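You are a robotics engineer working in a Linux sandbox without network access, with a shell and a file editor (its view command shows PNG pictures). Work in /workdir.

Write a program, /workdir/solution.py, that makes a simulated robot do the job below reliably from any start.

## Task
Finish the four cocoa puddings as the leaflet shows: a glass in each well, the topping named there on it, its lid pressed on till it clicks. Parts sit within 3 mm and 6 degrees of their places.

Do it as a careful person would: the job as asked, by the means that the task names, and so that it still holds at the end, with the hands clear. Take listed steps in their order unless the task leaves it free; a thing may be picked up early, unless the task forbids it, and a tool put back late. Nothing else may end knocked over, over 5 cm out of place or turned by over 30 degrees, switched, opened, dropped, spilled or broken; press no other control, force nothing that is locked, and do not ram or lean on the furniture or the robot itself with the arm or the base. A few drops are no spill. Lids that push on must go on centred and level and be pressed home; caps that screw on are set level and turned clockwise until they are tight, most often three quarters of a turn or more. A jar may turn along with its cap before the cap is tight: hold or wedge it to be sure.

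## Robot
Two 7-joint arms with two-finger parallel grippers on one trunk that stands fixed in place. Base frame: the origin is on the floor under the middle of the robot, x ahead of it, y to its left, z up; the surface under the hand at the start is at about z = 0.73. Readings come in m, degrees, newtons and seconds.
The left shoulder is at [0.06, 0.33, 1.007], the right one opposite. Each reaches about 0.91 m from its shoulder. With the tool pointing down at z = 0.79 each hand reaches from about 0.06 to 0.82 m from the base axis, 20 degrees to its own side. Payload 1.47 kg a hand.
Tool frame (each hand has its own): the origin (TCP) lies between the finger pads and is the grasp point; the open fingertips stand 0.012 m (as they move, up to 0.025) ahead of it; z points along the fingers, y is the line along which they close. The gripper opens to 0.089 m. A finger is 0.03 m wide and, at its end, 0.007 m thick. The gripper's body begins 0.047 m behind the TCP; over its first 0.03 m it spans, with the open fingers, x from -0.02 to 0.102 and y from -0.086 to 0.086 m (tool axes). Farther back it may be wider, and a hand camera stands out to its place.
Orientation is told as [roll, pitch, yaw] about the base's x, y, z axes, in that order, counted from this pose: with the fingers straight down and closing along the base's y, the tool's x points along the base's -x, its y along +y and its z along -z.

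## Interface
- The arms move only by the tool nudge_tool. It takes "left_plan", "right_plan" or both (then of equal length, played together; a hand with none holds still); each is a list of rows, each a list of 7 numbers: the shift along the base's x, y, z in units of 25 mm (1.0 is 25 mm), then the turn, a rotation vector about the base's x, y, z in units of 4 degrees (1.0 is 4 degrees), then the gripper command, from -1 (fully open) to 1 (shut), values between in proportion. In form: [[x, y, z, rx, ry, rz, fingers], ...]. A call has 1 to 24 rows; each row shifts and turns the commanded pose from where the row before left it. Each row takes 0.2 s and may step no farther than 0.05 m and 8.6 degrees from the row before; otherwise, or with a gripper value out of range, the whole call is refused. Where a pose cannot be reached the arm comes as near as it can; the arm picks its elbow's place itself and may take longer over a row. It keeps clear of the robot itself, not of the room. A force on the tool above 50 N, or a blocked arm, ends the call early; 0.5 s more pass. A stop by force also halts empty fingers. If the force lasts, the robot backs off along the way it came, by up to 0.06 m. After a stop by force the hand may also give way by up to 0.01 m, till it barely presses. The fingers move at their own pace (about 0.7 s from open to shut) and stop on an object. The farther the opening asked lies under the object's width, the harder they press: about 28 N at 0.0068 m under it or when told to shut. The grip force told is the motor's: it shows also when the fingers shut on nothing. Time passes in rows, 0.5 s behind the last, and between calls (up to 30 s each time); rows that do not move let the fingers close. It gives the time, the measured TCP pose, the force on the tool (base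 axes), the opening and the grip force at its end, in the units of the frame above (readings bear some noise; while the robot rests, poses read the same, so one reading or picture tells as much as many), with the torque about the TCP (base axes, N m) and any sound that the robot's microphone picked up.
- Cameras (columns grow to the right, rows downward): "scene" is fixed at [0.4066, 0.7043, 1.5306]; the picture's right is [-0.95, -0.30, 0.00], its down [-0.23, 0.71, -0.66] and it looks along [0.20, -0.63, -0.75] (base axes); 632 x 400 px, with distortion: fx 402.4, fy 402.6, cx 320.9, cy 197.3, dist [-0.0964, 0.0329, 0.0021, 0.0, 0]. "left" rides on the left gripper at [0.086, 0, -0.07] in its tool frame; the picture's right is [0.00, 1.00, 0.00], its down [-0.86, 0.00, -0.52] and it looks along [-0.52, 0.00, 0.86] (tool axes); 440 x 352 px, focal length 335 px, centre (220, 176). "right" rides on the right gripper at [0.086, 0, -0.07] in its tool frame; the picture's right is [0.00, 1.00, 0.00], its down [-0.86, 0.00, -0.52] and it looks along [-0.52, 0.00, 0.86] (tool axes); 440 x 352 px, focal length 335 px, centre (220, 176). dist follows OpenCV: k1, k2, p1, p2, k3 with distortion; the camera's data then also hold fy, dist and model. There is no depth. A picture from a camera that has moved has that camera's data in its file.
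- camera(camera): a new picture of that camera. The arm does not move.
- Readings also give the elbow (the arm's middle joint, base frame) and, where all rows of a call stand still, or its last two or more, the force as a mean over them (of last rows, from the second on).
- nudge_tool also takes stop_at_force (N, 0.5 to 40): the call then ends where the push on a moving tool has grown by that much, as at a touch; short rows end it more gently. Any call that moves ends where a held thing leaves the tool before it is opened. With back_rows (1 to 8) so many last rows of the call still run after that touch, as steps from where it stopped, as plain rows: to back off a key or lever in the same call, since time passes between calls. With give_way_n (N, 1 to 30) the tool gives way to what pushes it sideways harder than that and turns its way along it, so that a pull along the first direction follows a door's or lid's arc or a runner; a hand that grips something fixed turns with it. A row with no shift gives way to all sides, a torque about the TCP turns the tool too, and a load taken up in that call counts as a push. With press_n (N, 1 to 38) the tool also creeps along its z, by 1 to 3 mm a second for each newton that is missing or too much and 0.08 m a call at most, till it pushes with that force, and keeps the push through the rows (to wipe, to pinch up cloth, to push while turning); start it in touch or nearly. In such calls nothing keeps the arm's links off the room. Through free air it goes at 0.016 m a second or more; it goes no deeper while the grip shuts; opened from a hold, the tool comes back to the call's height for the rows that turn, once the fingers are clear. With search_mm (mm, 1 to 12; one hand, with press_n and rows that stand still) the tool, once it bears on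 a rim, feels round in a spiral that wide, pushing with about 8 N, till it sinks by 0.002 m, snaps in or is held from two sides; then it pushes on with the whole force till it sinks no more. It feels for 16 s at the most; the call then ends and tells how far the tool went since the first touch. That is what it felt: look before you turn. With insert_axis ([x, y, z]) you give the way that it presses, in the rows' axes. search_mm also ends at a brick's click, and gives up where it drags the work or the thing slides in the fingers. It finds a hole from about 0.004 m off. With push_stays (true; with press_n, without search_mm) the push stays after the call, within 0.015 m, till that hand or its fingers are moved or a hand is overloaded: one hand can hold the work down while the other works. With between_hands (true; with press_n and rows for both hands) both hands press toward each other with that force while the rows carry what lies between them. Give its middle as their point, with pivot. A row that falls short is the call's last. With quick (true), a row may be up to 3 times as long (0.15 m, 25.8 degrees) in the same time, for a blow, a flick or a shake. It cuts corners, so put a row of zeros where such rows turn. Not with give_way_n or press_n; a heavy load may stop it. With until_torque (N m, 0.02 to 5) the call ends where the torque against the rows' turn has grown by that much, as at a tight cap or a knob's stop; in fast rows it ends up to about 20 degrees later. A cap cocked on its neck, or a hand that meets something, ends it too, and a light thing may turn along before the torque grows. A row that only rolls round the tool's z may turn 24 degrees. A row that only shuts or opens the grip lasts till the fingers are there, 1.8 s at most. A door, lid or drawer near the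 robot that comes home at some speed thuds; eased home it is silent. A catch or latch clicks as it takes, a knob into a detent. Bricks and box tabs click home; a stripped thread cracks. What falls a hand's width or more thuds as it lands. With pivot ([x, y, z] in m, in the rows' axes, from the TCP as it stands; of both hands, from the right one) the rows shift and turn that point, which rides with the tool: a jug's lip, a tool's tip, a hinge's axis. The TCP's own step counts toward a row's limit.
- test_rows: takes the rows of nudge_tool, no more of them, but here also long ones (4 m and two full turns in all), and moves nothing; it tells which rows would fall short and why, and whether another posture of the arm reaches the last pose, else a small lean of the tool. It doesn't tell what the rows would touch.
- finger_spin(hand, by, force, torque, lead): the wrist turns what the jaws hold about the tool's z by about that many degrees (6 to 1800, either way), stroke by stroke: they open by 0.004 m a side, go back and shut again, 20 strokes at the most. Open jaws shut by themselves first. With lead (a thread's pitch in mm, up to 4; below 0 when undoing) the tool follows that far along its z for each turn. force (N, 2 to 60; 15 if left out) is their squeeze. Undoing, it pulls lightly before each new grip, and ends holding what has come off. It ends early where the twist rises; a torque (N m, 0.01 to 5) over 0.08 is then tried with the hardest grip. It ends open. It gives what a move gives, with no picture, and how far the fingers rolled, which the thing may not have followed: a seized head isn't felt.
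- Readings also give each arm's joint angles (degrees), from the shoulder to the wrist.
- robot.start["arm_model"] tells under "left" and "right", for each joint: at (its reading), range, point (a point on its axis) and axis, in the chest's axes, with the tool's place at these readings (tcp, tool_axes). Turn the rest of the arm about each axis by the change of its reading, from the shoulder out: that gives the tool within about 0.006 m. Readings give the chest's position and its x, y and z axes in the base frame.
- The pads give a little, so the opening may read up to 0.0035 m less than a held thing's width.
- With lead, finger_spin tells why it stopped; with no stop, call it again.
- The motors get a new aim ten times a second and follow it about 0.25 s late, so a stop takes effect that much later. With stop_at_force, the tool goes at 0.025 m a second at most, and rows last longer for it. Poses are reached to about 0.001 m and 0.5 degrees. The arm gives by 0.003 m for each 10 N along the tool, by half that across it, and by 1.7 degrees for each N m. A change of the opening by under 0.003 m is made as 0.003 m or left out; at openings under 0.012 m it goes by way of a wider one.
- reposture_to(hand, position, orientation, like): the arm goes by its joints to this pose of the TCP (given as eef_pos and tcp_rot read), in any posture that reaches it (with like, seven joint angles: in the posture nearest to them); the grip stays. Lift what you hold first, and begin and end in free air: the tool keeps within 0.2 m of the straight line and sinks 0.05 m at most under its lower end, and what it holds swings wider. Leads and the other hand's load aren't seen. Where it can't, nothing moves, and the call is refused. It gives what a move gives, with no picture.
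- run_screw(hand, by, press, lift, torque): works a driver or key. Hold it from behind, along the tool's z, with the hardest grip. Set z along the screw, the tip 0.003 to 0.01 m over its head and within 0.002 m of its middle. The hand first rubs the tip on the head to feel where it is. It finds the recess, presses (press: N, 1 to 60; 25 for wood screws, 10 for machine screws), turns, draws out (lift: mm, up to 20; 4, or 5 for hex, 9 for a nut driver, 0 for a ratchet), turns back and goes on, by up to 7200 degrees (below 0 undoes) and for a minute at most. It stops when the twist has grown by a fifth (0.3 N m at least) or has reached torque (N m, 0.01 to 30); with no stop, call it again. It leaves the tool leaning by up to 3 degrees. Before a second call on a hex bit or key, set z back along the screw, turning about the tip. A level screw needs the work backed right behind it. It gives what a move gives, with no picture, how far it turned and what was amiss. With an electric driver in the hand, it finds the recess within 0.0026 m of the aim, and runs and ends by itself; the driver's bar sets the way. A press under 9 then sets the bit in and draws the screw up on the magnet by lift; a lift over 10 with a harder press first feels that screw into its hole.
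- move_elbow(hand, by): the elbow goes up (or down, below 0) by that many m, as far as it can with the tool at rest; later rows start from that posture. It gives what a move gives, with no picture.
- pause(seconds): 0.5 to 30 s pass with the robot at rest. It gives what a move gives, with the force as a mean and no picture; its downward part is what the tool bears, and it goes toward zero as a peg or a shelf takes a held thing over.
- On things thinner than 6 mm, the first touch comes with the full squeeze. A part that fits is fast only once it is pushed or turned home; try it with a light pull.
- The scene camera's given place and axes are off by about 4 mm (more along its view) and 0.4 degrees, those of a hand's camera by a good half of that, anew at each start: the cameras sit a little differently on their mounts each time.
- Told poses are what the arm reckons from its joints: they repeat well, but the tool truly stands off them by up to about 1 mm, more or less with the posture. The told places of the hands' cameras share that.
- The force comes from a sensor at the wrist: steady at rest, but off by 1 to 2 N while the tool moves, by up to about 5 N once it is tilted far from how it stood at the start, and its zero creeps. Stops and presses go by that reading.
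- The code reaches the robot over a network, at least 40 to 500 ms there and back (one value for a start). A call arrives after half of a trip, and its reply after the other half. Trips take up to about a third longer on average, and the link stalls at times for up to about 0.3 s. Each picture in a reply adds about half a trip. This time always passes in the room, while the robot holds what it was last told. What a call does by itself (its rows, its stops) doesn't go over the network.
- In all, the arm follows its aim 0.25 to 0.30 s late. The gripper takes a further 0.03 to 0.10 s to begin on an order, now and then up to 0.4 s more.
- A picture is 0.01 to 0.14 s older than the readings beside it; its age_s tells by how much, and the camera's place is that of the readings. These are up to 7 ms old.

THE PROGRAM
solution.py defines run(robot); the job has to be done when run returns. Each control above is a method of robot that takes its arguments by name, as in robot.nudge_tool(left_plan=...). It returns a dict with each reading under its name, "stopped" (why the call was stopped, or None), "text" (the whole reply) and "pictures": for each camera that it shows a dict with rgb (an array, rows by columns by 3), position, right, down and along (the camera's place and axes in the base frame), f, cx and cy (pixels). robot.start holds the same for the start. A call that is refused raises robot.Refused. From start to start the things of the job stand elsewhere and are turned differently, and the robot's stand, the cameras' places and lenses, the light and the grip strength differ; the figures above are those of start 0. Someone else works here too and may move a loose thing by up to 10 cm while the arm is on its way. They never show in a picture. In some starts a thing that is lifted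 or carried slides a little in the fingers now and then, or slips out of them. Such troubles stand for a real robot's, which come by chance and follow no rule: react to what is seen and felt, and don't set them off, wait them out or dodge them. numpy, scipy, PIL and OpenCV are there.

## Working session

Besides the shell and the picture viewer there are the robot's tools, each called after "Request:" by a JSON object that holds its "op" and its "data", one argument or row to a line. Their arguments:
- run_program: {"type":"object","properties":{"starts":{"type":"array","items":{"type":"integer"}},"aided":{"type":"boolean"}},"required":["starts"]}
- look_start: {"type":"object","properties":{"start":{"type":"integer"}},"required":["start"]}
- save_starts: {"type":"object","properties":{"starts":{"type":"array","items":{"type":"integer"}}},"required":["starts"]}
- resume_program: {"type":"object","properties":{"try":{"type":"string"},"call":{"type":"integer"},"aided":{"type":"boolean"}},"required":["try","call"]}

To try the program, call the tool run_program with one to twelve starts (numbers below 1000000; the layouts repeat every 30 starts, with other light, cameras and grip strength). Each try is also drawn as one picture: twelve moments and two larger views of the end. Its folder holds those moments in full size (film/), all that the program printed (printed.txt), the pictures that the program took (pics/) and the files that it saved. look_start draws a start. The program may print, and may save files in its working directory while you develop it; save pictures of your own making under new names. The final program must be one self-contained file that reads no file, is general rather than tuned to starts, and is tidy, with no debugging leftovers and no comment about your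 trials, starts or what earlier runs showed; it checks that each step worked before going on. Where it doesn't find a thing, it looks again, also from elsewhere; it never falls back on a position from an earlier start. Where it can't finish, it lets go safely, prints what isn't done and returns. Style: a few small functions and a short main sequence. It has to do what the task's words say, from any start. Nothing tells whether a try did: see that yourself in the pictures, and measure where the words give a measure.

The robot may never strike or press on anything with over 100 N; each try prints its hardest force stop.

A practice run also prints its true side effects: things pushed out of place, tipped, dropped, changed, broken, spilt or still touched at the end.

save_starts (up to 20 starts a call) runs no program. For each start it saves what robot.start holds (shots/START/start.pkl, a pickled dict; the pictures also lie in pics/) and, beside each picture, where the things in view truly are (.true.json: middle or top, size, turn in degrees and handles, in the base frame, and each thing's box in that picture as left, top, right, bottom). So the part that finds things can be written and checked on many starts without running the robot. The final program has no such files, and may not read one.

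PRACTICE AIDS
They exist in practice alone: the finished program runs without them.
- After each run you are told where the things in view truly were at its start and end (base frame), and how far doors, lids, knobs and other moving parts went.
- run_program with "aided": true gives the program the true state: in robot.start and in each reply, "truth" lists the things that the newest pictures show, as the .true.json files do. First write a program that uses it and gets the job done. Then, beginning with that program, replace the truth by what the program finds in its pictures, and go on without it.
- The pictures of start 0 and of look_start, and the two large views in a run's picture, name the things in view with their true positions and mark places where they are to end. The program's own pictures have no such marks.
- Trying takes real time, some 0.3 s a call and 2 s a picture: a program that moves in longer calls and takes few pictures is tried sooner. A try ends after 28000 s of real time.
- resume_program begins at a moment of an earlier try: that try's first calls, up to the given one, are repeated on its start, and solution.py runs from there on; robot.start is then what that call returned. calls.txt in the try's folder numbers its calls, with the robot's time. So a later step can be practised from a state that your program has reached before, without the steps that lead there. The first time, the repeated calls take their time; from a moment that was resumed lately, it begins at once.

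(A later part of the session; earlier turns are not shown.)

```bash
cd /workdir && sed -n 1,420p solution.py
```

```text
"""Finishes four cocoa puddings: glasses into the wells, then the toppings, then the lids.

Lengths are in metres and angles in degrees, in the robot's base frame unless told otherwise.
"""
import contextlib
import copy
import itertools
import warnings
from collections import namedtuple

import cv2
import numpy as np
from scipy.spatial.transform import Rotation

UP = np.array([0.0, 0.0, 1.0])
TABLE, BOARD_TOP, WELL_FLOOR, BLOCK_TOP = 0.730, 0.740, 0.740, 0.756
BLOCK_SIZE = (0.176, 0.196)
BOARD_SIZES = ((0.26, 0.30), (0.18, 0.26))
CORNER = 0.009                                 # radius of the block's and the boards' corners
LEAFLET_WIDTH = 0.42
WELLS = np.array([(-0.044, 0.058), (0.044, 0.058), (-0.044, -0.036), (0.044, -0.036)])
LABELS = WELLS - (0, 0.043)
LABEL_SIZE = (0.074, 0.0155)
PUDDING_TOP, LID_SEAT = 0.054, 0.055           # heights over a glass's foot
OVER_BLOCK = 0.78                              # what stands higher than this stands on a pudding
TOPPINGS = ('meringue', 'strawberry', 'truffle', 'macaron')    # in the leaflet's order


def mm(*values):
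    return np.array(values, float) / 1000


# shape: (radius, height) corners of the part that shows its colour, and body: of the whole thing
# tint: weights on (log R/G, log B/G, log G) that set it off from its ground, and contrast: by how much
# waist: height at which it is gripped, and width: its width there
# leans: the least lean that pictures can tell, and the most that is looked for
# sag: how far it may slide down between the pads and still be held
Kind = namedtuple('Kind', 'shape body tint contrast waist width leans sag', defaults=[0.010])


def topping(corners, tint, contrast, waist, width, leans=(25, 170)):
    """A kind of topping, from its measures in millimetres."""
    return Kind(mm(*corners), mm(*corners), tint, contrast, *mm(waist, width), leans)


KINDS = {
    'lid': Kind(mm((29.1, 0), (29.3, 8)), mm((29.3, 0), (29.3, 8), (18, 27), (6, 34)),
                (1, 1, 0), 0.5, *mm(15, 51.5), (5, 30)),
    'glass': Kind(mm((24.2, 54)), mm((26, 0), (26, 62)), (1, 1, 0), 0.25, *mm(36, 52), (9, 28), 0.024),
    'strawberry': topping([(11.5, 0), (12.9, 3.5), (12.5, 10), (9.3, 17.5), (3.1, 23.5)],
                          (1, 0, 0), 0.7, 7, 25.6),
    'macaron': topping([(11.3, 0), (14.8, 2.5), (15, 14.3), (11.5, 17.5)],
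                       (-1, -1, 0), 0.55, 13, 29.3, (8, 80)),
    'meringue': topping([(10.9, 0), (12.8, 3.2), (12.2, 9), (6.5, 17.4), (0.8, 23.8)],
                        (-1, 1, 0.4), 0.6, 6.5, 24.3),
    'truffle': topping([(9.7, 0), (11.8, 3), (12.7, 8), (12.5, 11.5), (10.5, 16.5), (7.5, 19.6), (3, 21.7)],
                       (1, 1, -0.1), 0.27, 9, 25.5),
}
FALLEN_GLASS = KINDS['glass']._replace(shape=mm((21.6, 7), (23.2, 31), (22.7, 54)), leans=(20, 100))
TRUFFLE_ON_PUDDING = KINDS['truffle']._replace(tint=(-1, 0, 0.4), contrast=0.25, leans=(0, 0))

Pose = namedtuple('Pose', 'point axes')        # of the tool; either part may be an array of many
OPEN = 0.0888
SHOULDERS = {'left': np.array([0.06, 0.33, 1.007]), 'right': np.array([0.06, -0.33, 1.007])}
CAMERA = np.array([0.086, 0, -0.07])           # in the tool frame, as are its axes
CAMERA_AXES = np.array([[0, 1, 0], [-0.856, 0, -0.517], [-0.517, 0, 0.856]])


class Mishap(Exception):
    """A step did not go as it should."""


# ---------------------------------------------------------------- geometry

def unit(v):
    return v / np.linalg.norm(v, axis=-1, keepdims=True)


def circle(n):
    a = np.arange(n) * 2 * np.pi / n
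    return np.stack([np.cos(a), np.sin(a)], -1)


def at_height(xy, z):
    xy = np.asarray(xy, float)
    return np.concatenate([xy, np.full(xy.shape[:-1] + (1,), z)], -1)


def combos(*values):
    return np.array(list(itertools.product(*values)), float)


def laid(points, pose):
    """Flat points moved to a pose (x, y, yaw), or to each of many."""
    pose = np.asarray(pose, float)[..., None, :]
    c, s = np.cos(np.radians(pose[..., 2])), np.sin(np.radians(pose[..., 2]))
    u, v = np.asarray(points).T
    return np.stack([pose[..., 0] + c * u - s * v, pose[..., 1] + s * u + c * v], -1)


def local(points, pose):
    """The two coordinates of points as seen from a flat pose (x, y, yaw)."""
    c, s = np.cos(np.radians(pose[2])), np.sin(np.radians(pose[2]))
    x, y = points[..., 0] - pose[0], points[..., 1] - pose[1]
    return c * x + s * y, c * y - s * x


def distance(points, place):
    """The level distance of points from a place."""
    return np.hypot(points[..., 0] - place[0], points[..., 1] - place[1])


def frame(size, grow=0.0, centre=(0, 0), n=12):
    """Points along the sides of a rectangle that is grown by so much."""
    (a, b), t = np.array(size) / 2, np.linspace(-0.85, 0.85, n)
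    sides = [combos((-b - grow, b + grow), t * a)[:, ::-1], combos((-a - grow, a + grow), t * b)]
    return np.vstack(sides) + centre


def climb(score, start, span, n=9):
    """The best-scoring parameters within the span of the start, and their score."""
    best, grid = np.array(start, float), combos(*[np.linspace(-1, 1, n)] * len(start))
    for level in range(4):
        trials = best + grid * np.array(span) / 3.5 ** level
        scores = np.nan_to_num(score(trials), nan=-9)
        best = trials[scores.argmax()]
    return best, scores.max()


def swing(leans):
    """The turn that swings straight down by so many degrees toward (x, y)."""
    return Rotation.from_rotvec(at_height(np.asarray(leans)[..., ::-1] * (1, -1), 0), degrees=True)


def tool_axes(angles):
    """Tool axes for (lean toward x, lean toward y, twist); the twist tells the camera's side."""
    twist = Rotation.from_rotvec(angles[..., 2:] * UP, degrees=True)
    return (swing(angles[..., :2]) * twist).as_matrix() * (1, -1, -1)


def tool_angles(axes):
    lean = np.degrees(np.arccos(np.clip(-axes[..., 2:, 2], -1, 1))) * unit(axes[..., :2, 2] + 1e-12)
    x = swing(-lean).apply(axes[..., 0].copy())
    return np.concatenate([lean, np.degrees(np.arctan2(x[..., 1:2], x[..., :1]))], -1)


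def tilted(yaw, tilt, spin=0):
    """Axes of a tool whose fingers swing by tilt toward yaw, with its camera on that side."""
    yaw, tilt, spin = np.broadcast_arrays(yaw, tilt, spin)
    way = np.radians(yaw)
    return tool_axes(np.stack([tilt * np.cos(way), tilt * np.sin(way), yaw + spin], -1))


def placed(points, pose):
    """Points of the tool frame in the base frame, for one pose or for each of many."""
    return pose.point[..., None, :] + points @ np.swapaxes(pose.axes, -1, -2)


def shifted(pose, by):
    return Pose(pose.point + by, pose.axes)


def fingertip(width):
    """How far the fingertips stand ahead of the TCP at this opening."""
    return 0.012 + 0.055 * (np.sqrt(1 - (0.644 - (OPEN - width) / 0.11) ** 2) - 0.765)


def finger_boxes(width):
    """Pad, finger and knuckle of either side as (x range, y range, z range) in the tool frame."""
    y, z = width / 2, fingertip(width)
    parts = [(0.016, y, y + 0.007, z - 0.012, z), (0.016, y, y + 0.013, z - 0.042, z - 0.012),
             (0.017, y, y + 0.030, z - 0.060, z - 0.036)]
    return [((-x, x), (s * y0, s * y1), (z0, z1)) for x, y0, y1, z0, z1 in parts for s in (-1, 1)]


def hand_points(width):
    """Points all over the hand in the tool frame, the denser the nearer to the fingertips."""
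    body = [((-0.025, 0.107), (-0.090, 0.090), (-0.080, -0.042)),
            ((-0.064, 0.050), (-0.050, 0.050), (-0.280, -0.076))]
    steps = [0.004] * 2 + [0.012] * 4 + [0.022, 0.04]
    return np.vstack([combos(*[np.linspace(a, b, 2 + int(abs(b - a) / step)) for a, b in box])
                      for box, step in zip(finger_boxes(width) + body, steps)])


# ---------------------------------------------------------------- pictures

class View:
    """A hand camera's picture as (log R/G, log B/G, log G); NaN where something hides the room."""

    def __init__(self, picture, offset=(0, 0, 0)):
        self.axes = np.array([picture[k] for k in ('right', 'down', 'along')])
        self.eye = picture['position'] + np.array(offset) @ self.axes
        self.f, self.centre = picture['f'], np.array([picture['cx'], picture['cy']]) - 0.5
        smooth = cv2.GaussianBlur(np.asarray(picture['rgb'], np.float32), (0, 0), 0.7)
        r, g, b = cv2.split(np.log(smooth + 6))
        self.colour = np.dstack([r - g, b - g, g])

    def project(self, points):
        q = (points - self.eye) @ self.axes.T
        return q[..., :2] / np.maximum(q[..., 2:], 0.01) * self.f + self.centre

    def rays(self, pixels):
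        return unit(at_height((pixels - self.centre) / self.f, 1) @ self.axes)

    def read(self, pixels):
        grid = pixels.reshape(-1, pixels.shape[-2], 2).astype(np.float32)
        found = cv2.remap(self.colour, grid, None, cv2.INTER_LINEAR, borderValue=[np.nan] * 3)
        return found.reshape(pixels.shape[:-1] + (3,))

    def sample(self, points):
        return self.read(self.project(points))

    def hide(self, points):
        """Blanks out the hull of these points."""
        mask = np.zeros(self.colour.shape[:2], np.uint8)
        cv2.fillConvexPoly(mask, cv2.convexHull(self.project(points).round().astype(np.int32)), 1)
        self.colour[cv2.dilate(mask, np.ones((5, 5))) > 0] = np.nan


def camera_offset(pictures):
    """Where a camera truly sits on its mount, from the grey fingers' edges against the wood."""
    y = OPEN / 2
    edges = [((0.012, y, 0.0112), (-0.012, y, 0.0112)), ((-0.0152, y, 0.008), (-0.0152, y, -0.008)),
             ((0.0150, 0.0500, 0.0112), (0.0150, 0.0475, 0.0112)),
             ((0.0160, 0.0505, 0.0), (0.0160, 0.0505, 0.008))]
    lines = np.array([np.linspace(a, b, 8)[::s] * (1, s, 1) for a, b in edges for s in (-1, 1)])
    view = View(dict(pictures[0], position=CAMERA, right=CAMERA_AXES[0], down=CAMERA_AXES[1],
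                     along=CAMERA_AXES[2]))
    view.colour = np.mean([View(p).colour for p in pictures], 0)
    ends = view.project(lines)
    inward = unit(ends[:, -1:] - ends[:, :1])[..., ::-1] * (1, -1)

    def sides(offsets, by):
        pixels = view.project(lines - (offsets @ CAMERA_AXES)[:, None, None])
        return [view.read((pixels + d * inward).reshape(len(offsets), -1, 2)) for d in (by, -by)]

    def greyer(offsets):
        return np.nan_to_num(np.subtract(*sides(offsets, 3)) @ PALE).mean(-1)

    def sharper(offsets):
        return sum(np.nan_to_num(abs(np.subtract(*np.exp(sides(offsets, by))[..., 2]))).mean(-1)
                   for by in (0.7, 1.5))

    rough, _ = climb(lambda o: greyer(o) + sharper(o) / 100, (0, 0, 0), mm(9, 9, 9), n=15)
    return climb(sharper, rough, mm(0.7, 1, 2))[0] - mm(0, 0.6, 0)


# ---------------------------------------------------------------- finding things

CELL = 0.002
GRID = np.stack(np.meshgrid(np.arange(0.28, 1.0, CELL), np.arange(-0.66, 0.68, CELL),
                            indexing='ij'), -1)
PALE = np.array([-1.0, 1.0, 0.0])              # tint of marble and paper


def from_above(views, z, grid=GRID):
    """Each view as a map of the level plane at this height."""
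    return np.array([view.sample(at_height(grid, z)) for view in views])


def match(image, plus, minus, yaws):
    """(x, y, yaw, contrast) of a flat pattern of points at each cell's best yaw, the best first."""
    half = int(np.linalg.norm(np.vstack([plus, minus]), axis=1).max() / CELL) + 2
    image = cv2.GaussianBlur(np.nan_to_num(image).astype(np.float32), (0, 0), 0.8)
    scores = []
    for yaw in yaws:
        kernel = np.zeros((2 * half + 1,) * 2, np.float32)
        for points, sign in ((plus, 1), (minus, -1)):
            cells = (laid(points, (0, 0, yaw)) / CELL).round().astype(int) + half
            np.add.at(kernel, tuple(cells.T), sign / len(points))
        scores.append(cv2.filter2D(image, -1, kernel, borderType=cv2.BORDER_CONSTANT))
    found = np.dstack([GRID, yaws[np.argmax(scores, 0)], np.max(scores, 0)]).reshape(-1, 4)
    return found[np.argsort(-found[:, 3])]


def label_frames(grow):
    return np.vstack([frame(LABEL_SIZE, grow, centre, 8) for centre in LABELS])


def fit_block(views, pose, turn=4):
    """The block's pose refined on its labels' edges, and the share of those edges that shows."""
    def contrast(poses):
        steps = [np.clip(view.sample(at_height(laid(label_frames(d), poses), BLOCK_TOP))[..., 2]
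                         - view.sample(at_height(laid(label_frames(-d), poses), BLOCK_TOP))[..., 2],
                         0, 1) for view in views for d in mm(0.7, 1.6)]
        return np.nan_to_num(np.nanmean(steps, 0)).mean(-1)

    return climb(contrast, pose, (0.006, 0.006, turn))


def relief(maps, limit):
    """How far each cell stands out from its surroundings, over all these maps."""
    around = [cv2.GaussianBlur(np.nan_to_num(m), (0, 0), 6)
              / cv2.GaussianBlur(np.isfinite(m) * 1.0, (0, 0), 6) for m in np.float64(maps)]
    return np.nanmean(np.clip((maps - np.array(around)) / limit, -1, 1), 0)


def paleness(maps):
    """How much paler than the wood each cell of each map is."""
    return np.array([m - np.nanpercentile(m, 25) for m in maps @ PALE])


def find_block(views):
    """The pose of the pale block with its four dark labels, and the share of their edges that shows."""
    plus = np.vstack([label_frames(0.003), frame(BLOCK_SIZE, -0.003)])
    minus = np.vstack([label_frames(-0.002), frame(BLOCK_SIZE, 0.004)])
    image = relief(from_above(views, BLOCK_TOP) @ (PALE + UP), 0.6)
    return fit_block(views, match(image, plus, minus, np.arange(0, 360, 3))[0, :3])


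def read_labels(views, block):
    """The topping that is named under each well."""
    def ink(image):
        rows, columns = np.nonzero(image > 0.5 * image.max())
        word = image[rows.min():rows.max() + 1, columns.min():columns.max() + 1]
        word = cv2.GaussianBlur(cv2.resize(word, (120, 16), interpolation=cv2.INTER_AREA), (0, 0), 1.5)
        return unit((word - word.mean()).ravel())

    patch = combos(np.arange(0.0058, -0.006, -0.0004), np.arange(-0.0352, 0.0354, 0.0004))[:, ::-1]
    seen = []
    for centre in LABELS:
        points = at_height(laid(patch + centre, block), BLOCK_TOP).reshape(30, -1, 3)
        words = [np.exp(view.sample(points)[..., 2]) for view in views]
        seen.append([ink(w - np.percentile(w, 10)) for w in words if np.isfinite(w).all()])
    drawn = {name: ink(cv2.putText(np.zeros((80, 520), np.float32), name.upper(), (10, 60),
                                   cv2.FONT_HERSHEY_SIMPLEX, 2, 1.0, 7)) for name in TOPPINGS}
    fits = [{name: np.mean([word @ drawn[name] for word in words] or [0]) for name in TOPPINGS}
            for words in seen]
    return max(itertools.permutations(TOPPINGS), key=lambda names: sum(map(dict.get, fits, names)))


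def fit_board(views, pose, size):
    """The board's pose refined on those of its edges whose side wall is turned away."""
    def sharpness(poses):
        inner, outer = (at_height(laid(frame(size, d), poses), BOARD_TOP) for d in mm(-0.8, 0.8))
        steps = np.array([np.where(np.sum(unit(outer - inner) * (view.eye - outer), -1) < 0.03,
                                   (view.sample(inner) - view.sample(outer)) @ (1, 0, 1), np.nan)
                          for view in views])
        steps = np.nanmean(np.clip(steps, -0.25, 0.25).reshape(len(views), len(poses), 8, -1), (0, 3))
        return np.nanmean(abs(steps), -1)

    return climb(sharpness, pose, (0.004, 0.004, 1), n=9)[0]


def cross_grain(maps):
    """From -1 where the grain runs as on most of the table to 1 where it runs across that."""
    dx, dy = np.nan_to_num(np.gradient(maps, axis=(1, 2)))
    grain = (dx + 1j * dy) ** 2 / (dx ** 2 + dy ** 2 + 1e-4)
    across = -(grain * np.conj(grain.sum() / abs(grain.sum()))).real
    return np.nanmean(np.where(np.isfinite(maps), across, np.nan), 0)


def find_boards(views):
    """Pose and size of each board; their wood is redder than the table's and has its own grain."""
    maps = from_above(views, BOARD_TOP)
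    for m in maps:
        odd = abs(cv2.GaussianBlur(m[..., 0], (3, 3), 0) - np.nanmedian(m[..., 0]) - 0.03) > 0.18
        m[cv2.dilate(np.uint8(odd), np.ones((5, 5))) > 0] = np.nan
    image = relief(maps[..., 0], 0.04) + cross_grain(maps[..., 2])
    large, small = (match(image, *[np.vstack([frame(size, s * d, n=40) for d in mm(3, 7, 11)])
                                   for s in (-1, 1)], np.arange(0, 180, 1.5)) for size in BOARD_SIZES)

    def apart(found, other):
        return found[np.linalg.norm(found[:, :2] - other[:2], axis=1) > 0.22][0]

    pair = max([(large[0], apart(small, large[0])), (apart(large, small[0]), small[0])],
               key=lambda pair: pair[0][3] + pair[1][3])
    return [(fit_board(views, found[:3], size), size, BOARD_TOP) for found, size in zip(pair, BOARD_SIZES)]


def find_leaflet(views):
    """The pose of the middle of the leaflet's foot; its x axis points away from the robot."""
    image = np.nanmedian(paleness(from_above(views, TABLE)), 0)
    along = np.linspace(-0.5, 0.5, 40) * (LEAFLET_WIDTH - 0.01)
    beside = combos(mm(3, 6, 9, 12, 15), np.outer((-1, 1), LEAFLET_WIDTH / 2 + mm(15, 25, 35)).ravel())
    return match(np.clip(image, 0, 0.5), combos(mm(3, 9, 20), along),
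                 np.vstack([combos(mm(-3, -8), along), beside]), np.arange(-30, 31, 1.5))[0]


def roundness(views, model, grid):
    """For each view and cell, up to 1: how fully an outline of the model's size and tint closes round it."""
    kind, scores = model.kind, []
    z, cosines = kind.shape[kind.shape[:, 0].argmax(), 1], circle(16) @ model.axis[:2]
    for colours in from_above(views, model.at(max(z, 0.008))[2], grid):
        tint = (colours @ kind.tint / kind.contrast).astype(np.float32)

        def beside(by):
            return cv2.warpAffine(tint, np.float32([[1, 0, -by[1] / CELL], [0, 1, -by[0] / CELL]]),
                                  tint.shape[::-1], borderValue=np.nan)

        steps = []
        for way, radius in zip(circle(16), extent(kind.shape - (0, z), cosines)):
            outer = beside(way * (radius + 0.004))
            if model.name == 'lid':
                step = beside(way * 0.027) - np.maximum(outer, beside(way * 0.019))
            else:
                step = np.minimum(beside(way * (radius - 0.004)), beside(way * radius * 0.3)) - outer
            steps.append(np.clip(step, -0.5, 1))
        steps = np.array(steps)
        scores.append(np.where(np.isfinite(steps).sum(0) >= 13, np.nanmean(steps, 0), np.nan))
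    return np.array(scores)


# ---------------------------------------------------------------- measuring a thing

EDGE_NOISE = 0.0005


class Thing:
    """A round thing: the middle of its foot and the axis that points to its top."""

    def __init__(self, name, foot, axis=UP):
        self.name, self.foot, self.axis = name, np.array(foot, float), axis
        (self.radius, self.height), self.handled = KINDS[name].body.max(0), False

    @property
    def kind(self):
        if self.name == 'glass' and self.lean > 40:
            return FALLEN_GLASS
        return TRUFFLE_ON_PUDDING if self.name == 'truffle' and self.foot[2] > OVER_BLOCK else KINDS[self.name]
```

View /workdir/runs/021_start151/film.png

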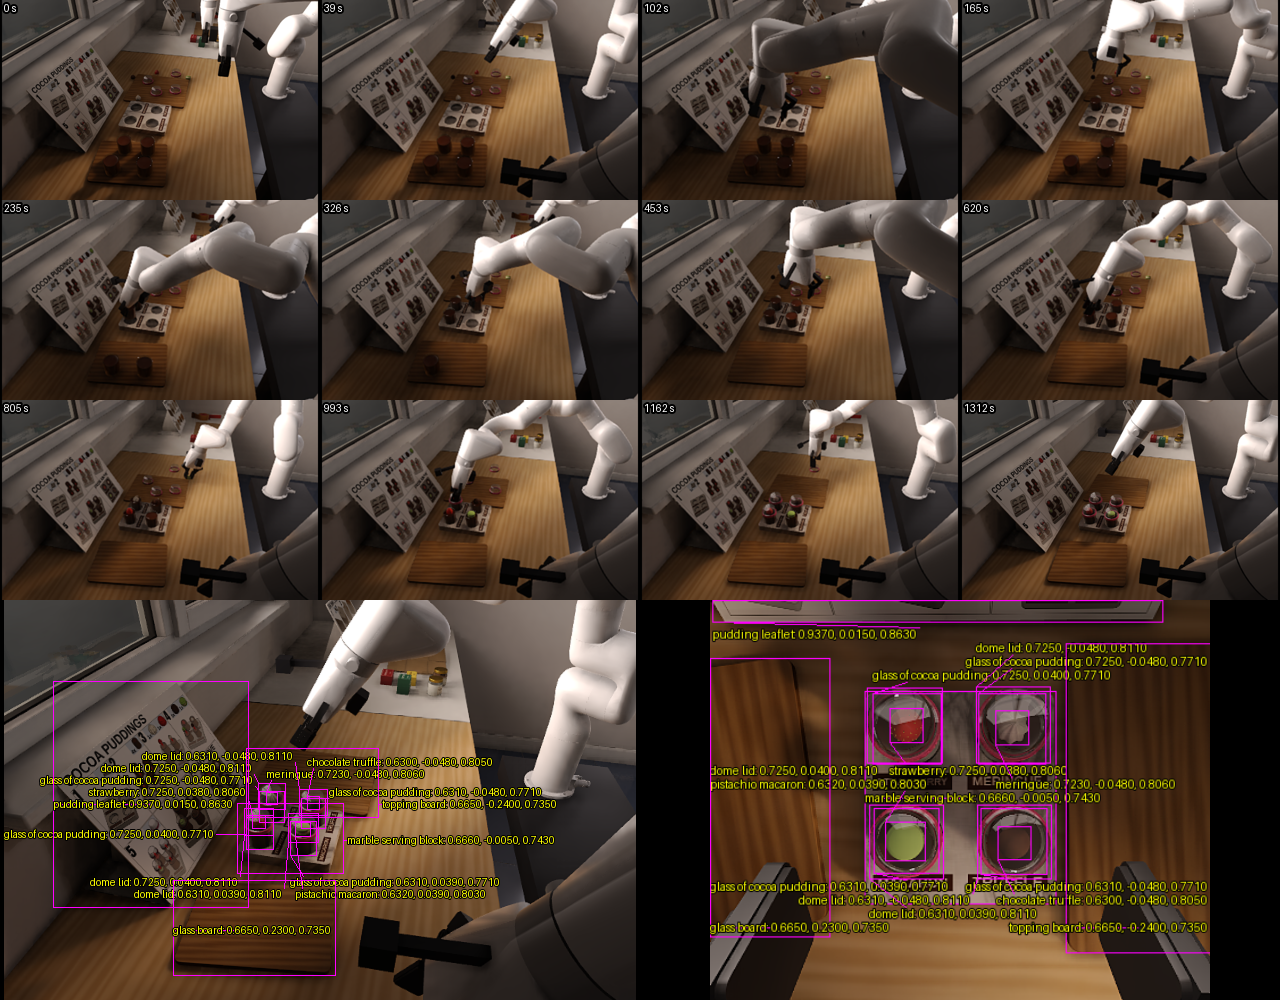

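```bash
cd /workdir && ls runs/021_start151 && cat runs/021_start151/printed.txt && sed -n 420,830p solution.py
```

```text
calls.txt
film
film.png
pics
printed.txt
solution.py
Trying again: no lid is seen where it is looked for
        return TRUFFLE_ON_PUDDING if self.name == 'truffle' and self.foot[2] > OVER_BLOCK else KINDS[self.name]

    @property
    def lean(self):
        return np.degrees(np.arccos(np.clip(self.axis[2], -1, 1)))

    @property
    def middle(self):
        return self.at(self.height / 2)

    def at(self, height):
        return self.foot + height * self.axis

    def rings(self, shape):
        side = unit(np.cross(self.axis, (0.6, 0.8, 0.013)))
        ring = circle(24) @ [side, np.cross(self.axis, side)]
        return np.vstack([self.at(z) + r * ring for r, z in shape])

    def hull(self):
        """Points round the whole thing, its clear parts included."""
        return self.rings(self.kind.body)

    def follow(self, before, after):
        """Moves along with a tool that goes from one pose to the other."""
        turn = after.axes @ before.axes.T
        self.foot, self.axis = after.point + turn @ (self.foot - before.point), turn @ self.axis


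def extent(shape, cosines):
    """How far a round shape reaches from its foot in ways at these cosines to its axis."""
    radii, heights = shape.T
    cosines = np.asarray(cosines)[..., None]
    return (radii * np.sqrt(np.maximum(1 - cosines ** 2, 0)) + heights * cosines).max(-1)


def closed_path(strength):
    """The strongest smooth path round a table of rays by steps along them."""
    rays, steps = strength.shape
    jump = 0.03 * np.subtract.outer(np.arange(steps), np.arange(steps)) ** 2
    total, before = np.zeros(steps), []
    for row in np.vstack([strength] * 2):
        options = total - jump
        before.append(options.argmax(1))
        total = options.max(1) + row
    path = [total.argmax()]
    for choice in before[:0:-1]:
        path.append(choice[path[-1]])
    return np.roll(path[::-1][rays // 2:rays // 2 + rays], rays // 2)


def outline(view, thing, leeway):
    """Outward normals of planes through the camera that graze the thing's coloured part."""
    kind, ways = thing.kind, circle(72)
    expected = view.project(thing.rings(kind.shape))
    middle = (expected.min(0) + expected.max(0)) / 2
    reach = ((expected - middle) @ ways.T).max(0)
    radii = (reach[:, None] / np.maximum(ways @ ways.T, 1e-6)).min(0)
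    scale = view.f / np.linalg.norm(thing.at(kind.waist) - view.eye)
    offsets = np.arange(-leeway * scale - 4, leeway * scale + 4, 0.5)
    pixels = middle + np.maximum(radii[:, None] + offsets, 0)[..., None] * ways[:, None]
    colours = view.read(pixels)
    tint = colours @ kind.tint / kind.contrast
    light = np.exp(colours * (1, 1, 0) + colours[..., 2:])
    light /= np.nanmean(light, (1, 2), keepdims=True)
    tinted = np.tanh((tint[:, 1:-11] + tint[:, 3:-9] - tint[:, 9:-3] - tint[:, 11:-1]) / 2)
    sharp = np.linalg.norm(light[:, 5:-7] - light[:, 7:-5], axis=-1)
    steps = 0.4 * tinted + 0.4 * np.tanh(sharp / 0.5) * (1 + tinted)
    path = closed_path(np.nan_to_num(steps))
    rays = np.arange(len(ways))
    near = np.clip(path[:, None] + np.arange(-2, 3), 0, steps.shape[1] - 1)
    clear = (steps[rays, path] > 0.12) & np.isfinite(steps[rays[:, None], near]).all(1)
    path = (np.roll(path, 1) + 2 * path + np.roll(path, -1)) / 4
    points = middle + (radii + offsets[6] + 0.5 * path)[:, None] * ways
    touch = (points @ ways[::2].T).argmax(0)
    usable = (clear & np.roll(clear, 1) & np.roll(clear, -1))[touch]
    normals = unit(np.cross(view.rays(points[touch]), view.rays(points[touch] + ways[::2, ::-1] * (1, -1))))
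    if len(kind.shape) == 1:                   # where a glass's side shows, it blurs the pudding's edge
        usable &= normals @ thing.axis > 0
    return normals[usable]


def fit_feet(thing, views, outlines, axes, spread):
    """For each trial axis, the foot that fits the outlines best and its misfit. The thing is
    expected within the spread of where it was, and each camera may be a little off its place."""
    normals = np.vstack(outlines)
    if len(normals) < 8 * len(views):
        raise Mishap(f'the {thing.name} does not show where it is looked for')
    which = np.repeat(np.arange(len(views)), [len(planes) for planes in outlines])
    eyes = np.array([view.eye for view in views])[which]
    feet = thing.middle - axes * thing.height / 2
    reach = feet @ normals.T + extent(thing.kind.shape, axes @ normals.T)
    wanted = (np.sum(normals * eyes, -1) - reach) / EDGE_NOISE
    slack = [normals * (which == i)[:, None] * 0.0006 for i in range(len(views))]
    rows = np.hstack([normals * spread, np.full((len(normals), 1), 0.0001), *slack]) / EDGE_NOISE
    weights = np.ones_like(wanted)
    for _ in range(6):
        weighted = weights[:, None] * rows.T
        fit = np.linalg.solve(weighted @ rows + np.eye(rows.shape[1]), weighted @ wanted[..., None])[..., 0]
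        errors = fit @ rows.T - wanted
        weights = 1 / (1 + errors ** 2)
    misfit = (np.log1p(errors ** 2).sum(-1) + (fit ** 2).sum(-1)) / len(normals)
    return feet + fit[:, :3] * spread, misfit


def leaned(leans):
    """Axes for leans given as (toward x, toward y) in degrees."""
    return swing(np.negative(leans)).apply(UP)


def fit_thing(views, thing, levels):
    """The thing's pose from several views, and its misfit. It stands or lies on one of these
    levels, and it is unlikely to lean unless there is a step between them."""
    def fit(leans):
        leans *= np.linalg.norm(leans, axis=-1, keepdims=True) > slight
        axes, lean = leaned(leans), np.linalg.norm(leans, axis=-1)
        feet, misfit = fit_feet(thing, views, outlines, axes, mm(20, 20, 20))
        lowest = feet[:, 2] - extent(thing.kind.body, -axes[:, 2])
        afloat = abs(np.subtract.outer(lowest, levels)).min(-1) / 0.002
        unsteady = 0.03 + 0.12 * ((lean < 80) & (len(levels) == 1))
        return feet, misfit + 0.02 * np.minimum(afloat, 3) ** 2 + unsteady * (lean > 0)

    slight, span = thing.kind.leans
    for leeway in (0.3 * thing.radius + 0.003, 0.003, 0.002):
        outlines = [outline(view, thing, leeway) for view in views]
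        lean, score = climb(lambda leans: -fit(leans)[1], (0, 0), (span, span), n=17)
        thing = Thing(thing.name, fit(lean[None])[0][0], leaned(lean))
    level = levels[abs(levels - thing.foot[2]).argmin()]
    if thing.lean < 1 and abs(level - thing.foot[2]) < 0.004:
        thing.foot[2] = level
    return thing, -score


def right_way_round(views, glass):
    """A fallen glass with its ends told apart: the rim's double wall looks greener than the foot."""
    def redness(height):
        return np.nanmean([view.sample(glass.rings([(0.022, height)]))[:, 0] for view in views])

    for view in views:
        view.hide(glass.rings(glass.kind.shape))
    foot, beyond_foot, rim, beyond_rim = map(redness, mm(3, -6, 58, 67))
    if foot - beyond_foot < rim - beyond_rim and glass.lean > 70:
        return Thing('glass', glass.at(0.061), -glass.axis)
    return glass


def refit(view, thing):
    """The thing with its place corrected from one view; its lean and height are taken as known."""
    for leeway in mm(6, 2):
        feet, misfit = fit_feet(thing, [view], [outline(view, thing, leeway)], thing.axis[None], mm(6, 6, 0.7))
        thing = Thing(thing.name, at_height(feet[0, :2], thing.foot[2]), thing.axis)
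    if misfit[0] > 1.5:
        raise Mishap(f'what is seen does not look like the {thing.name}')
    return thing


# ---------------------------------------------------------------- the arms

CLEAR_HEIGHT, TRAVEL_HEIGHT = 0.88, 0.94       # of the TCP: over all things, and for a swing by the joints
TAME_JOINTS = [0, 0, 0, 110, 0, 60, 0]


def raised(pose, height):
    return shifted(pose, np.maximum(height - pose.point[..., 2:], 0) * UP)


class Arm:
    """One arm with its hand and camera. Its moves check that they got where they should."""

    def __init__(self, robot, side):
        self.robot, self.side, self.shoulder = robot, side, SHOULDERS[side]
        self.reply, self.opening, self.clicked = robot.start, OPEN, False
        self.load = self.source = None             # what it holds, and the pose in which it took that
        self.offset, self.shunned = None, []       # of its camera on the mount; poses that went wrong
        self.drift = np.zeros(3)                   # by which what it sets down misses the aim

    def reading(self, name):
        return np.array(self.reply[f'{self.side}_{name}'])

    @property
    def pose(self):
        turn = Rotation.from_euler('xyz', self.reading('tcp_rot'), degrees=True)
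        return Pose(self.reading('eef_pos'), turn.as_matrix() * (-1, 1, -1))

    def bearing(self, point):
        return np.degrees(np.arctan2(*(point - self.shoulder).T[1::-1]))

    def angles(self, pose):
        """The tool's angles, with the twist within half a turn of the arm's bearing."""
        angles, bearing = tool_angles(pose.axes), self.bearing(pose.point)
        angles[..., 2] = (angles[..., 2] - bearing + 180) % 360 - 180 + bearing
        return angles

    def strain(self, poses):
        """How awkward each pose is for this arm; infinite where it is out of reach."""
        z, angles, bearing = poses.axes[..., 2], self.angles(poses), self.bearing(poses.point)
        wrists = np.array([poses.point, raised(poses, CLEAR_HEIGHT).point]) - 0.247 * z - self.shoulder
        along, across = np.sum(wrists * z, -1), np.linalg.norm(np.cross(wrists, z), axis=-1) - 0.076
        reach = np.hypot(along, across).max(0)
        backbend = np.degrees(np.arccos(np.minimum(reach / 0.63, 1)) - np.arctan2(across[0], along[0]))
        aside = angles[..., 1] * np.cos(np.radians(bearing)) - angles[..., 0] * np.sin(np.radians(bearing))
        twist = angles[..., 2] - bearing
        cost = (np.maximum(abs(reach - 0.45) - 0.12, 0) / 0.03) ** 2 + (aside / 15) ** 2 + (twist / 90) ** 2
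        cost += (np.maximum(backbend - 15, 0) / 20) ** 2
        for point, axes in self.shunned:
            cost += 5 * ((distance(poses.point, point) < 0.03) & (np.sum(poses.axes * axes, (-1, -2)) > 2.9))
        within = (reach < 0.617) & (abs(twist) < 140) & (abs(aside) < 38) & (backbend < 60)
        return np.where(within, cost, np.inf)

    def path(self, start, goal, step):
        """Poses from the start to the goal, a row apart."""
        a, b = (np.r_[pose.point, self.angles(pose)] for pose in (start, goal))
        turn = np.linalg.norm((b - a)[3:5]) + abs(b - a)[5]
        path = np.linspace(a, b, 2 + int(max(np.linalg.norm((b - a)[:3]) / step, turn / 8)))
        return Pose(path[:, :3], tool_axes(path[:, 3:]))

    def command(self, control, **arguments):
        """Runs a control, and tells whether it ran to its end."""
        try:
            before, self.reply = self.pose, control(**arguments)
        except self.robot.Refused:
            return False
        self.clicked |= 'snap' in str(self.reply.get('heard'))
        if self.load:
            self.load.follow(before, self.pose)
            if 'left the tool' in (self.reply['stopped'] or ''):
                self.load = None
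                raise Mishap(f'the load slipped out of the {self.side} hand')
        return not self.reply['stopped']

    def nudge(self, steps, openings=None, **options):
        commands = 1 - 2 * np.broadcast_to(self.opening if openings is None else openings, len(steps)) / OPEN
        rows, plan = np.c_[steps, np.clip(commands, -1, 1)].tolist(), f'{self.side}_plan'
        return all(self.command(self.robot.nudge_tool, **{plan: rows[first:first + 24]}, **options)
                   for first in range(0, len(rows), 24))

    def glide(self, goal, step=0.03, **options):
        """Goes straight to the goal; tells whether nothing stopped it."""
        points, axes = self.path(self.pose, goal, step)
        turns = Rotation.from_matrix(axes[1:] @ axes[:-1].transpose(0, 2, 1)).as_rotvec(degrees=True)
        return self.nudge(np.c_[np.diff(points, axis=0) / 0.025, turns / 4], **options)

    def miss(self, goal):
        turn = Rotation.from_matrix(goal.axes @ self.pose.axes.T).magnitude()
        return max(np.linalg.norm(goal.point - self.pose.point), 0.03 * turn)

    def fail(self, goal, why):
        """Gives up on a pose, which later plans then avoid."""
        self.shunned.append(goal)
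        raise Mishap(f'the {self.side} hand {why}')

    def move(self, goal, step=0.03, **options):
        if self.miss(goal) > 0.001 and not self.glide(goal, step, **options):
            self.fail(goal, 'met something on its way')
        if self.miss(goal) > 0.005:
            self.fail(goal, 'fell short')

    def creep(self, goal, way_out):
        """Comes in to the goal by stages that each correct the aim; tells whether it met nothing."""
        force = self.reading('contact_force')
        for share in np.linspace(1, 0, 2 + int(np.linalg.norm(way_out) / 0.006)) ** 1.6:
            if not self.glide(shifted(goal, share * way_out), 0.002 + 0.002 * share, stop_at_force=3):
                return False
            if self.reading('contact_force')[2] > force[2] + 2.5:
                return False
        return True

    def fingers(self, *openings):
        if set(openings) != {self.opening}:
            self.opening = openings[-1]
            self.nudge(np.zeros((len(openings) + 1, 6)), [*openings, self.opening])

    def aloft(self, pose):
        """The pose drawn up to the travel height, and a little toward the shoulder."""
        inward = unit((self.shoulder - pose.point) * (1, 1, 0))
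        return shifted(raised(pose, TRAVEL_HEIGHT), 0.03 * inward * (pose.point[2] < TRAVEL_HEIGHT - 0.01))

    def rise(self):
        for lift in (lambda pose: raised(pose, CLEAR_HEIGHT), self.aloft):
            if self.miss(lift(self.pose)) > 0.01:
                self.glide(lift(self.pose))

    def travel(self, goal, opening=OPEN):
        """Rises, goes by its joints into a tame posture over the goal, and comes down to it."""
        self.rise()
        self.fingers(opening)
        point, axes = self.aloft(goal)
        turn = Rotation.from_matrix(axes * (-1, 1, -1)).as_euler('xyz', degrees=True)
        if not self.command(self.robot.reposture_to, hand=self.side, position=point.tolist(),
                            orientation=turn.tolist(), like=TAME_JOINTS):
            self.move(Pose(point, axes))
        if self.miss(goal) > 0.005:
            self.move(raised(goal, CLEAR_HEIGHT))
            self.move(goal, 0.005, stop_at_force=4)

    def park(self):
        goal = Pose(np.array([0.42, np.sign(self.shoulder[1]) * 0.5, 1.0]), tilted(0, 31))
        if self.miss(goal) > 0.01:
            self.travel(goal)

    def picture(self):
        return self.robot.camera(camera=self.side)['pictures'][self.side]

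    def view(self, picture):
        """The picture with the fingers blanked out."""
        view = View(picture, self.offset)
        axes = view.axes.T @ CAMERA_AXES
        for box in finger_boxes(self.reading('width')):
            view.hide(placed(combos(*box), Pose(picture['position'] - axes @ CAMERA, axes)))
        return view

    def look(self):
        return self.view(self.picture())


# ---------------------------------------------------------------- what is known of the table

def layer(name):
    """How many things a well must hold before it takes this one."""
    return {'glass': 0, 'lid': 2}.get(name, 1)


class Scene:
    """The block, the boards, the leaflet, the loose things and what each well holds."""

    def __init__(self, arms):
        self.arms, self.loose, self.served = arms, [], [[] for _ in WELLS]
        self.decoys = []                           # what looked like a thing from afar, but not from near
        self.block = self.boards = self.leaflet = self.menu = self.known = None
        self.play = np.zeros(WELLS.shape)          # how far each glass stands off its well's middle

    def seat(self, name, well):
        """A thing of this kind in its place at that well."""
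        height = (0, PUDDING_TOP, LID_SEAT)[layer(name)]
        return Thing(name, at_height(laid(WELLS, self.block)[well] + self.play[well], WELL_FLOOR + height))

    def things(self):
        return self.loose + [self.seat(name, well) for well, names in enumerate(self.served) for name in names]

    def doubts(self, name, points):
        """How often such a thing was looked for in vain at each point."""
        return sum(distance(points, decoy.foot) < 0.012 for decoy in self.decoys if decoy.name == name)

    def slabs(self, points):
        """For the block and each board: how far outside it the points are, and its top."""
        for pose, size, top in [(self.block, BLOCK_SIZE, BLOCK_TOP), *self.boards]:
            beyond = [np.maximum(abs(u) - side / 2 + CORNER, 0) for u, side in zip(local(points, pose), size)]
            yield np.hypot(*beyond) - CORNER, top

    def before_leaflet(self, points):
        u, v = local(points, self.leaflet)
        return np.maximum(0.5 * (points[..., 2] - TABLE) - 0.866 * u, abs(v) - LEAFLET_WIDTH / 2)

    def gap(self, points, skip=None):
        """How clear of everything the points are; room to the side counts a third of room below."""
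        z = points[..., 2]
        gap = np.minimum(z - TABLE, (self.before_leaflet(points) - 0.004) / 3)
        for outside, top in self.slabs(points):
            gap = np.minimum(gap, np.maximum(outside / 3, z - top))
        for thing in self.things():
            hull = thing.hull()
            low = (z < hull[:, 2].max() + 0.02) & (abs(points[..., 1] - thing.middle[1]) < 0.08)
            if thing is not skip and low.any():
                away = distance(points[low], thing.middle)
                clear = np.maximum((away - distance(hull, thing.middle).max()) / 3, z[low] - hull[:, 2].max())
                if thing.name == 'glass' and thing.lean < 1:
                    clear = np.maximum(clear, np.minimum(0.0245 - away, z[low] - thing.at(PUDDING_TOP)[2]))
                gap[low] = np.minimum(gap[low], clear)
        return gap

    def level(self, points):
        """The height of what bears a thing at each point: table, board, block, well or pudding."""
        level = np.max([np.where(outside < 0, top, TABLE) for outside, top in self.slabs(points)], 0)
        for centre, names in zip(laid(WELLS, self.block), self.served):
            level = np.where(distance(points, centre) < 0.027, WELL_FLOOR + PUDDING_TOP * bool(names), level)
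        return level

    def levels(self, place, radius):
        return np.unique(self.level(place[:2] + np.vstack([circle(24) * r for r in np.linspace(0, radius, 4)])))

    def check_block(self, views):
        block, share = fit_block(views, self.block, turn=0)
        if share < 0.15:
            raise Mishap('the marble block is not where it was')
        self.block = block

    def use(self, arm):
        """Parks the other arm, and gives this one."""
        for other in self.arms:
            if other is not arm:
                other.park()
        return arm


def overhead(place):
    """The pose in which a hand's camera looks straight down on a place."""
    axes = tilted(0, 31)
    return Pose(at_height(place, 1.11) - axes @ CAMERA, axes)


def patch(place):
    """A grid of cells round a place."""
    steps = np.arange(-0.07, 0.07, CELL)
    return place[:2] + np.stack(np.meshgrid(steps, steps, indexing='ij'), -1)


def overhead_views(scene, shift):
    """Pictures from both hands that together cover the table."""
    views = []
    for arm, (outer, inner) in zip(scene.arms, ((0.39, 0.13), (-0.36, -0.11))):
        pictures, rows = [], (0.47, 0.62, 0.77)
        for place in np.vstack([combos(rows, [outer]), combos(rows[::-1], [inner])]):
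```

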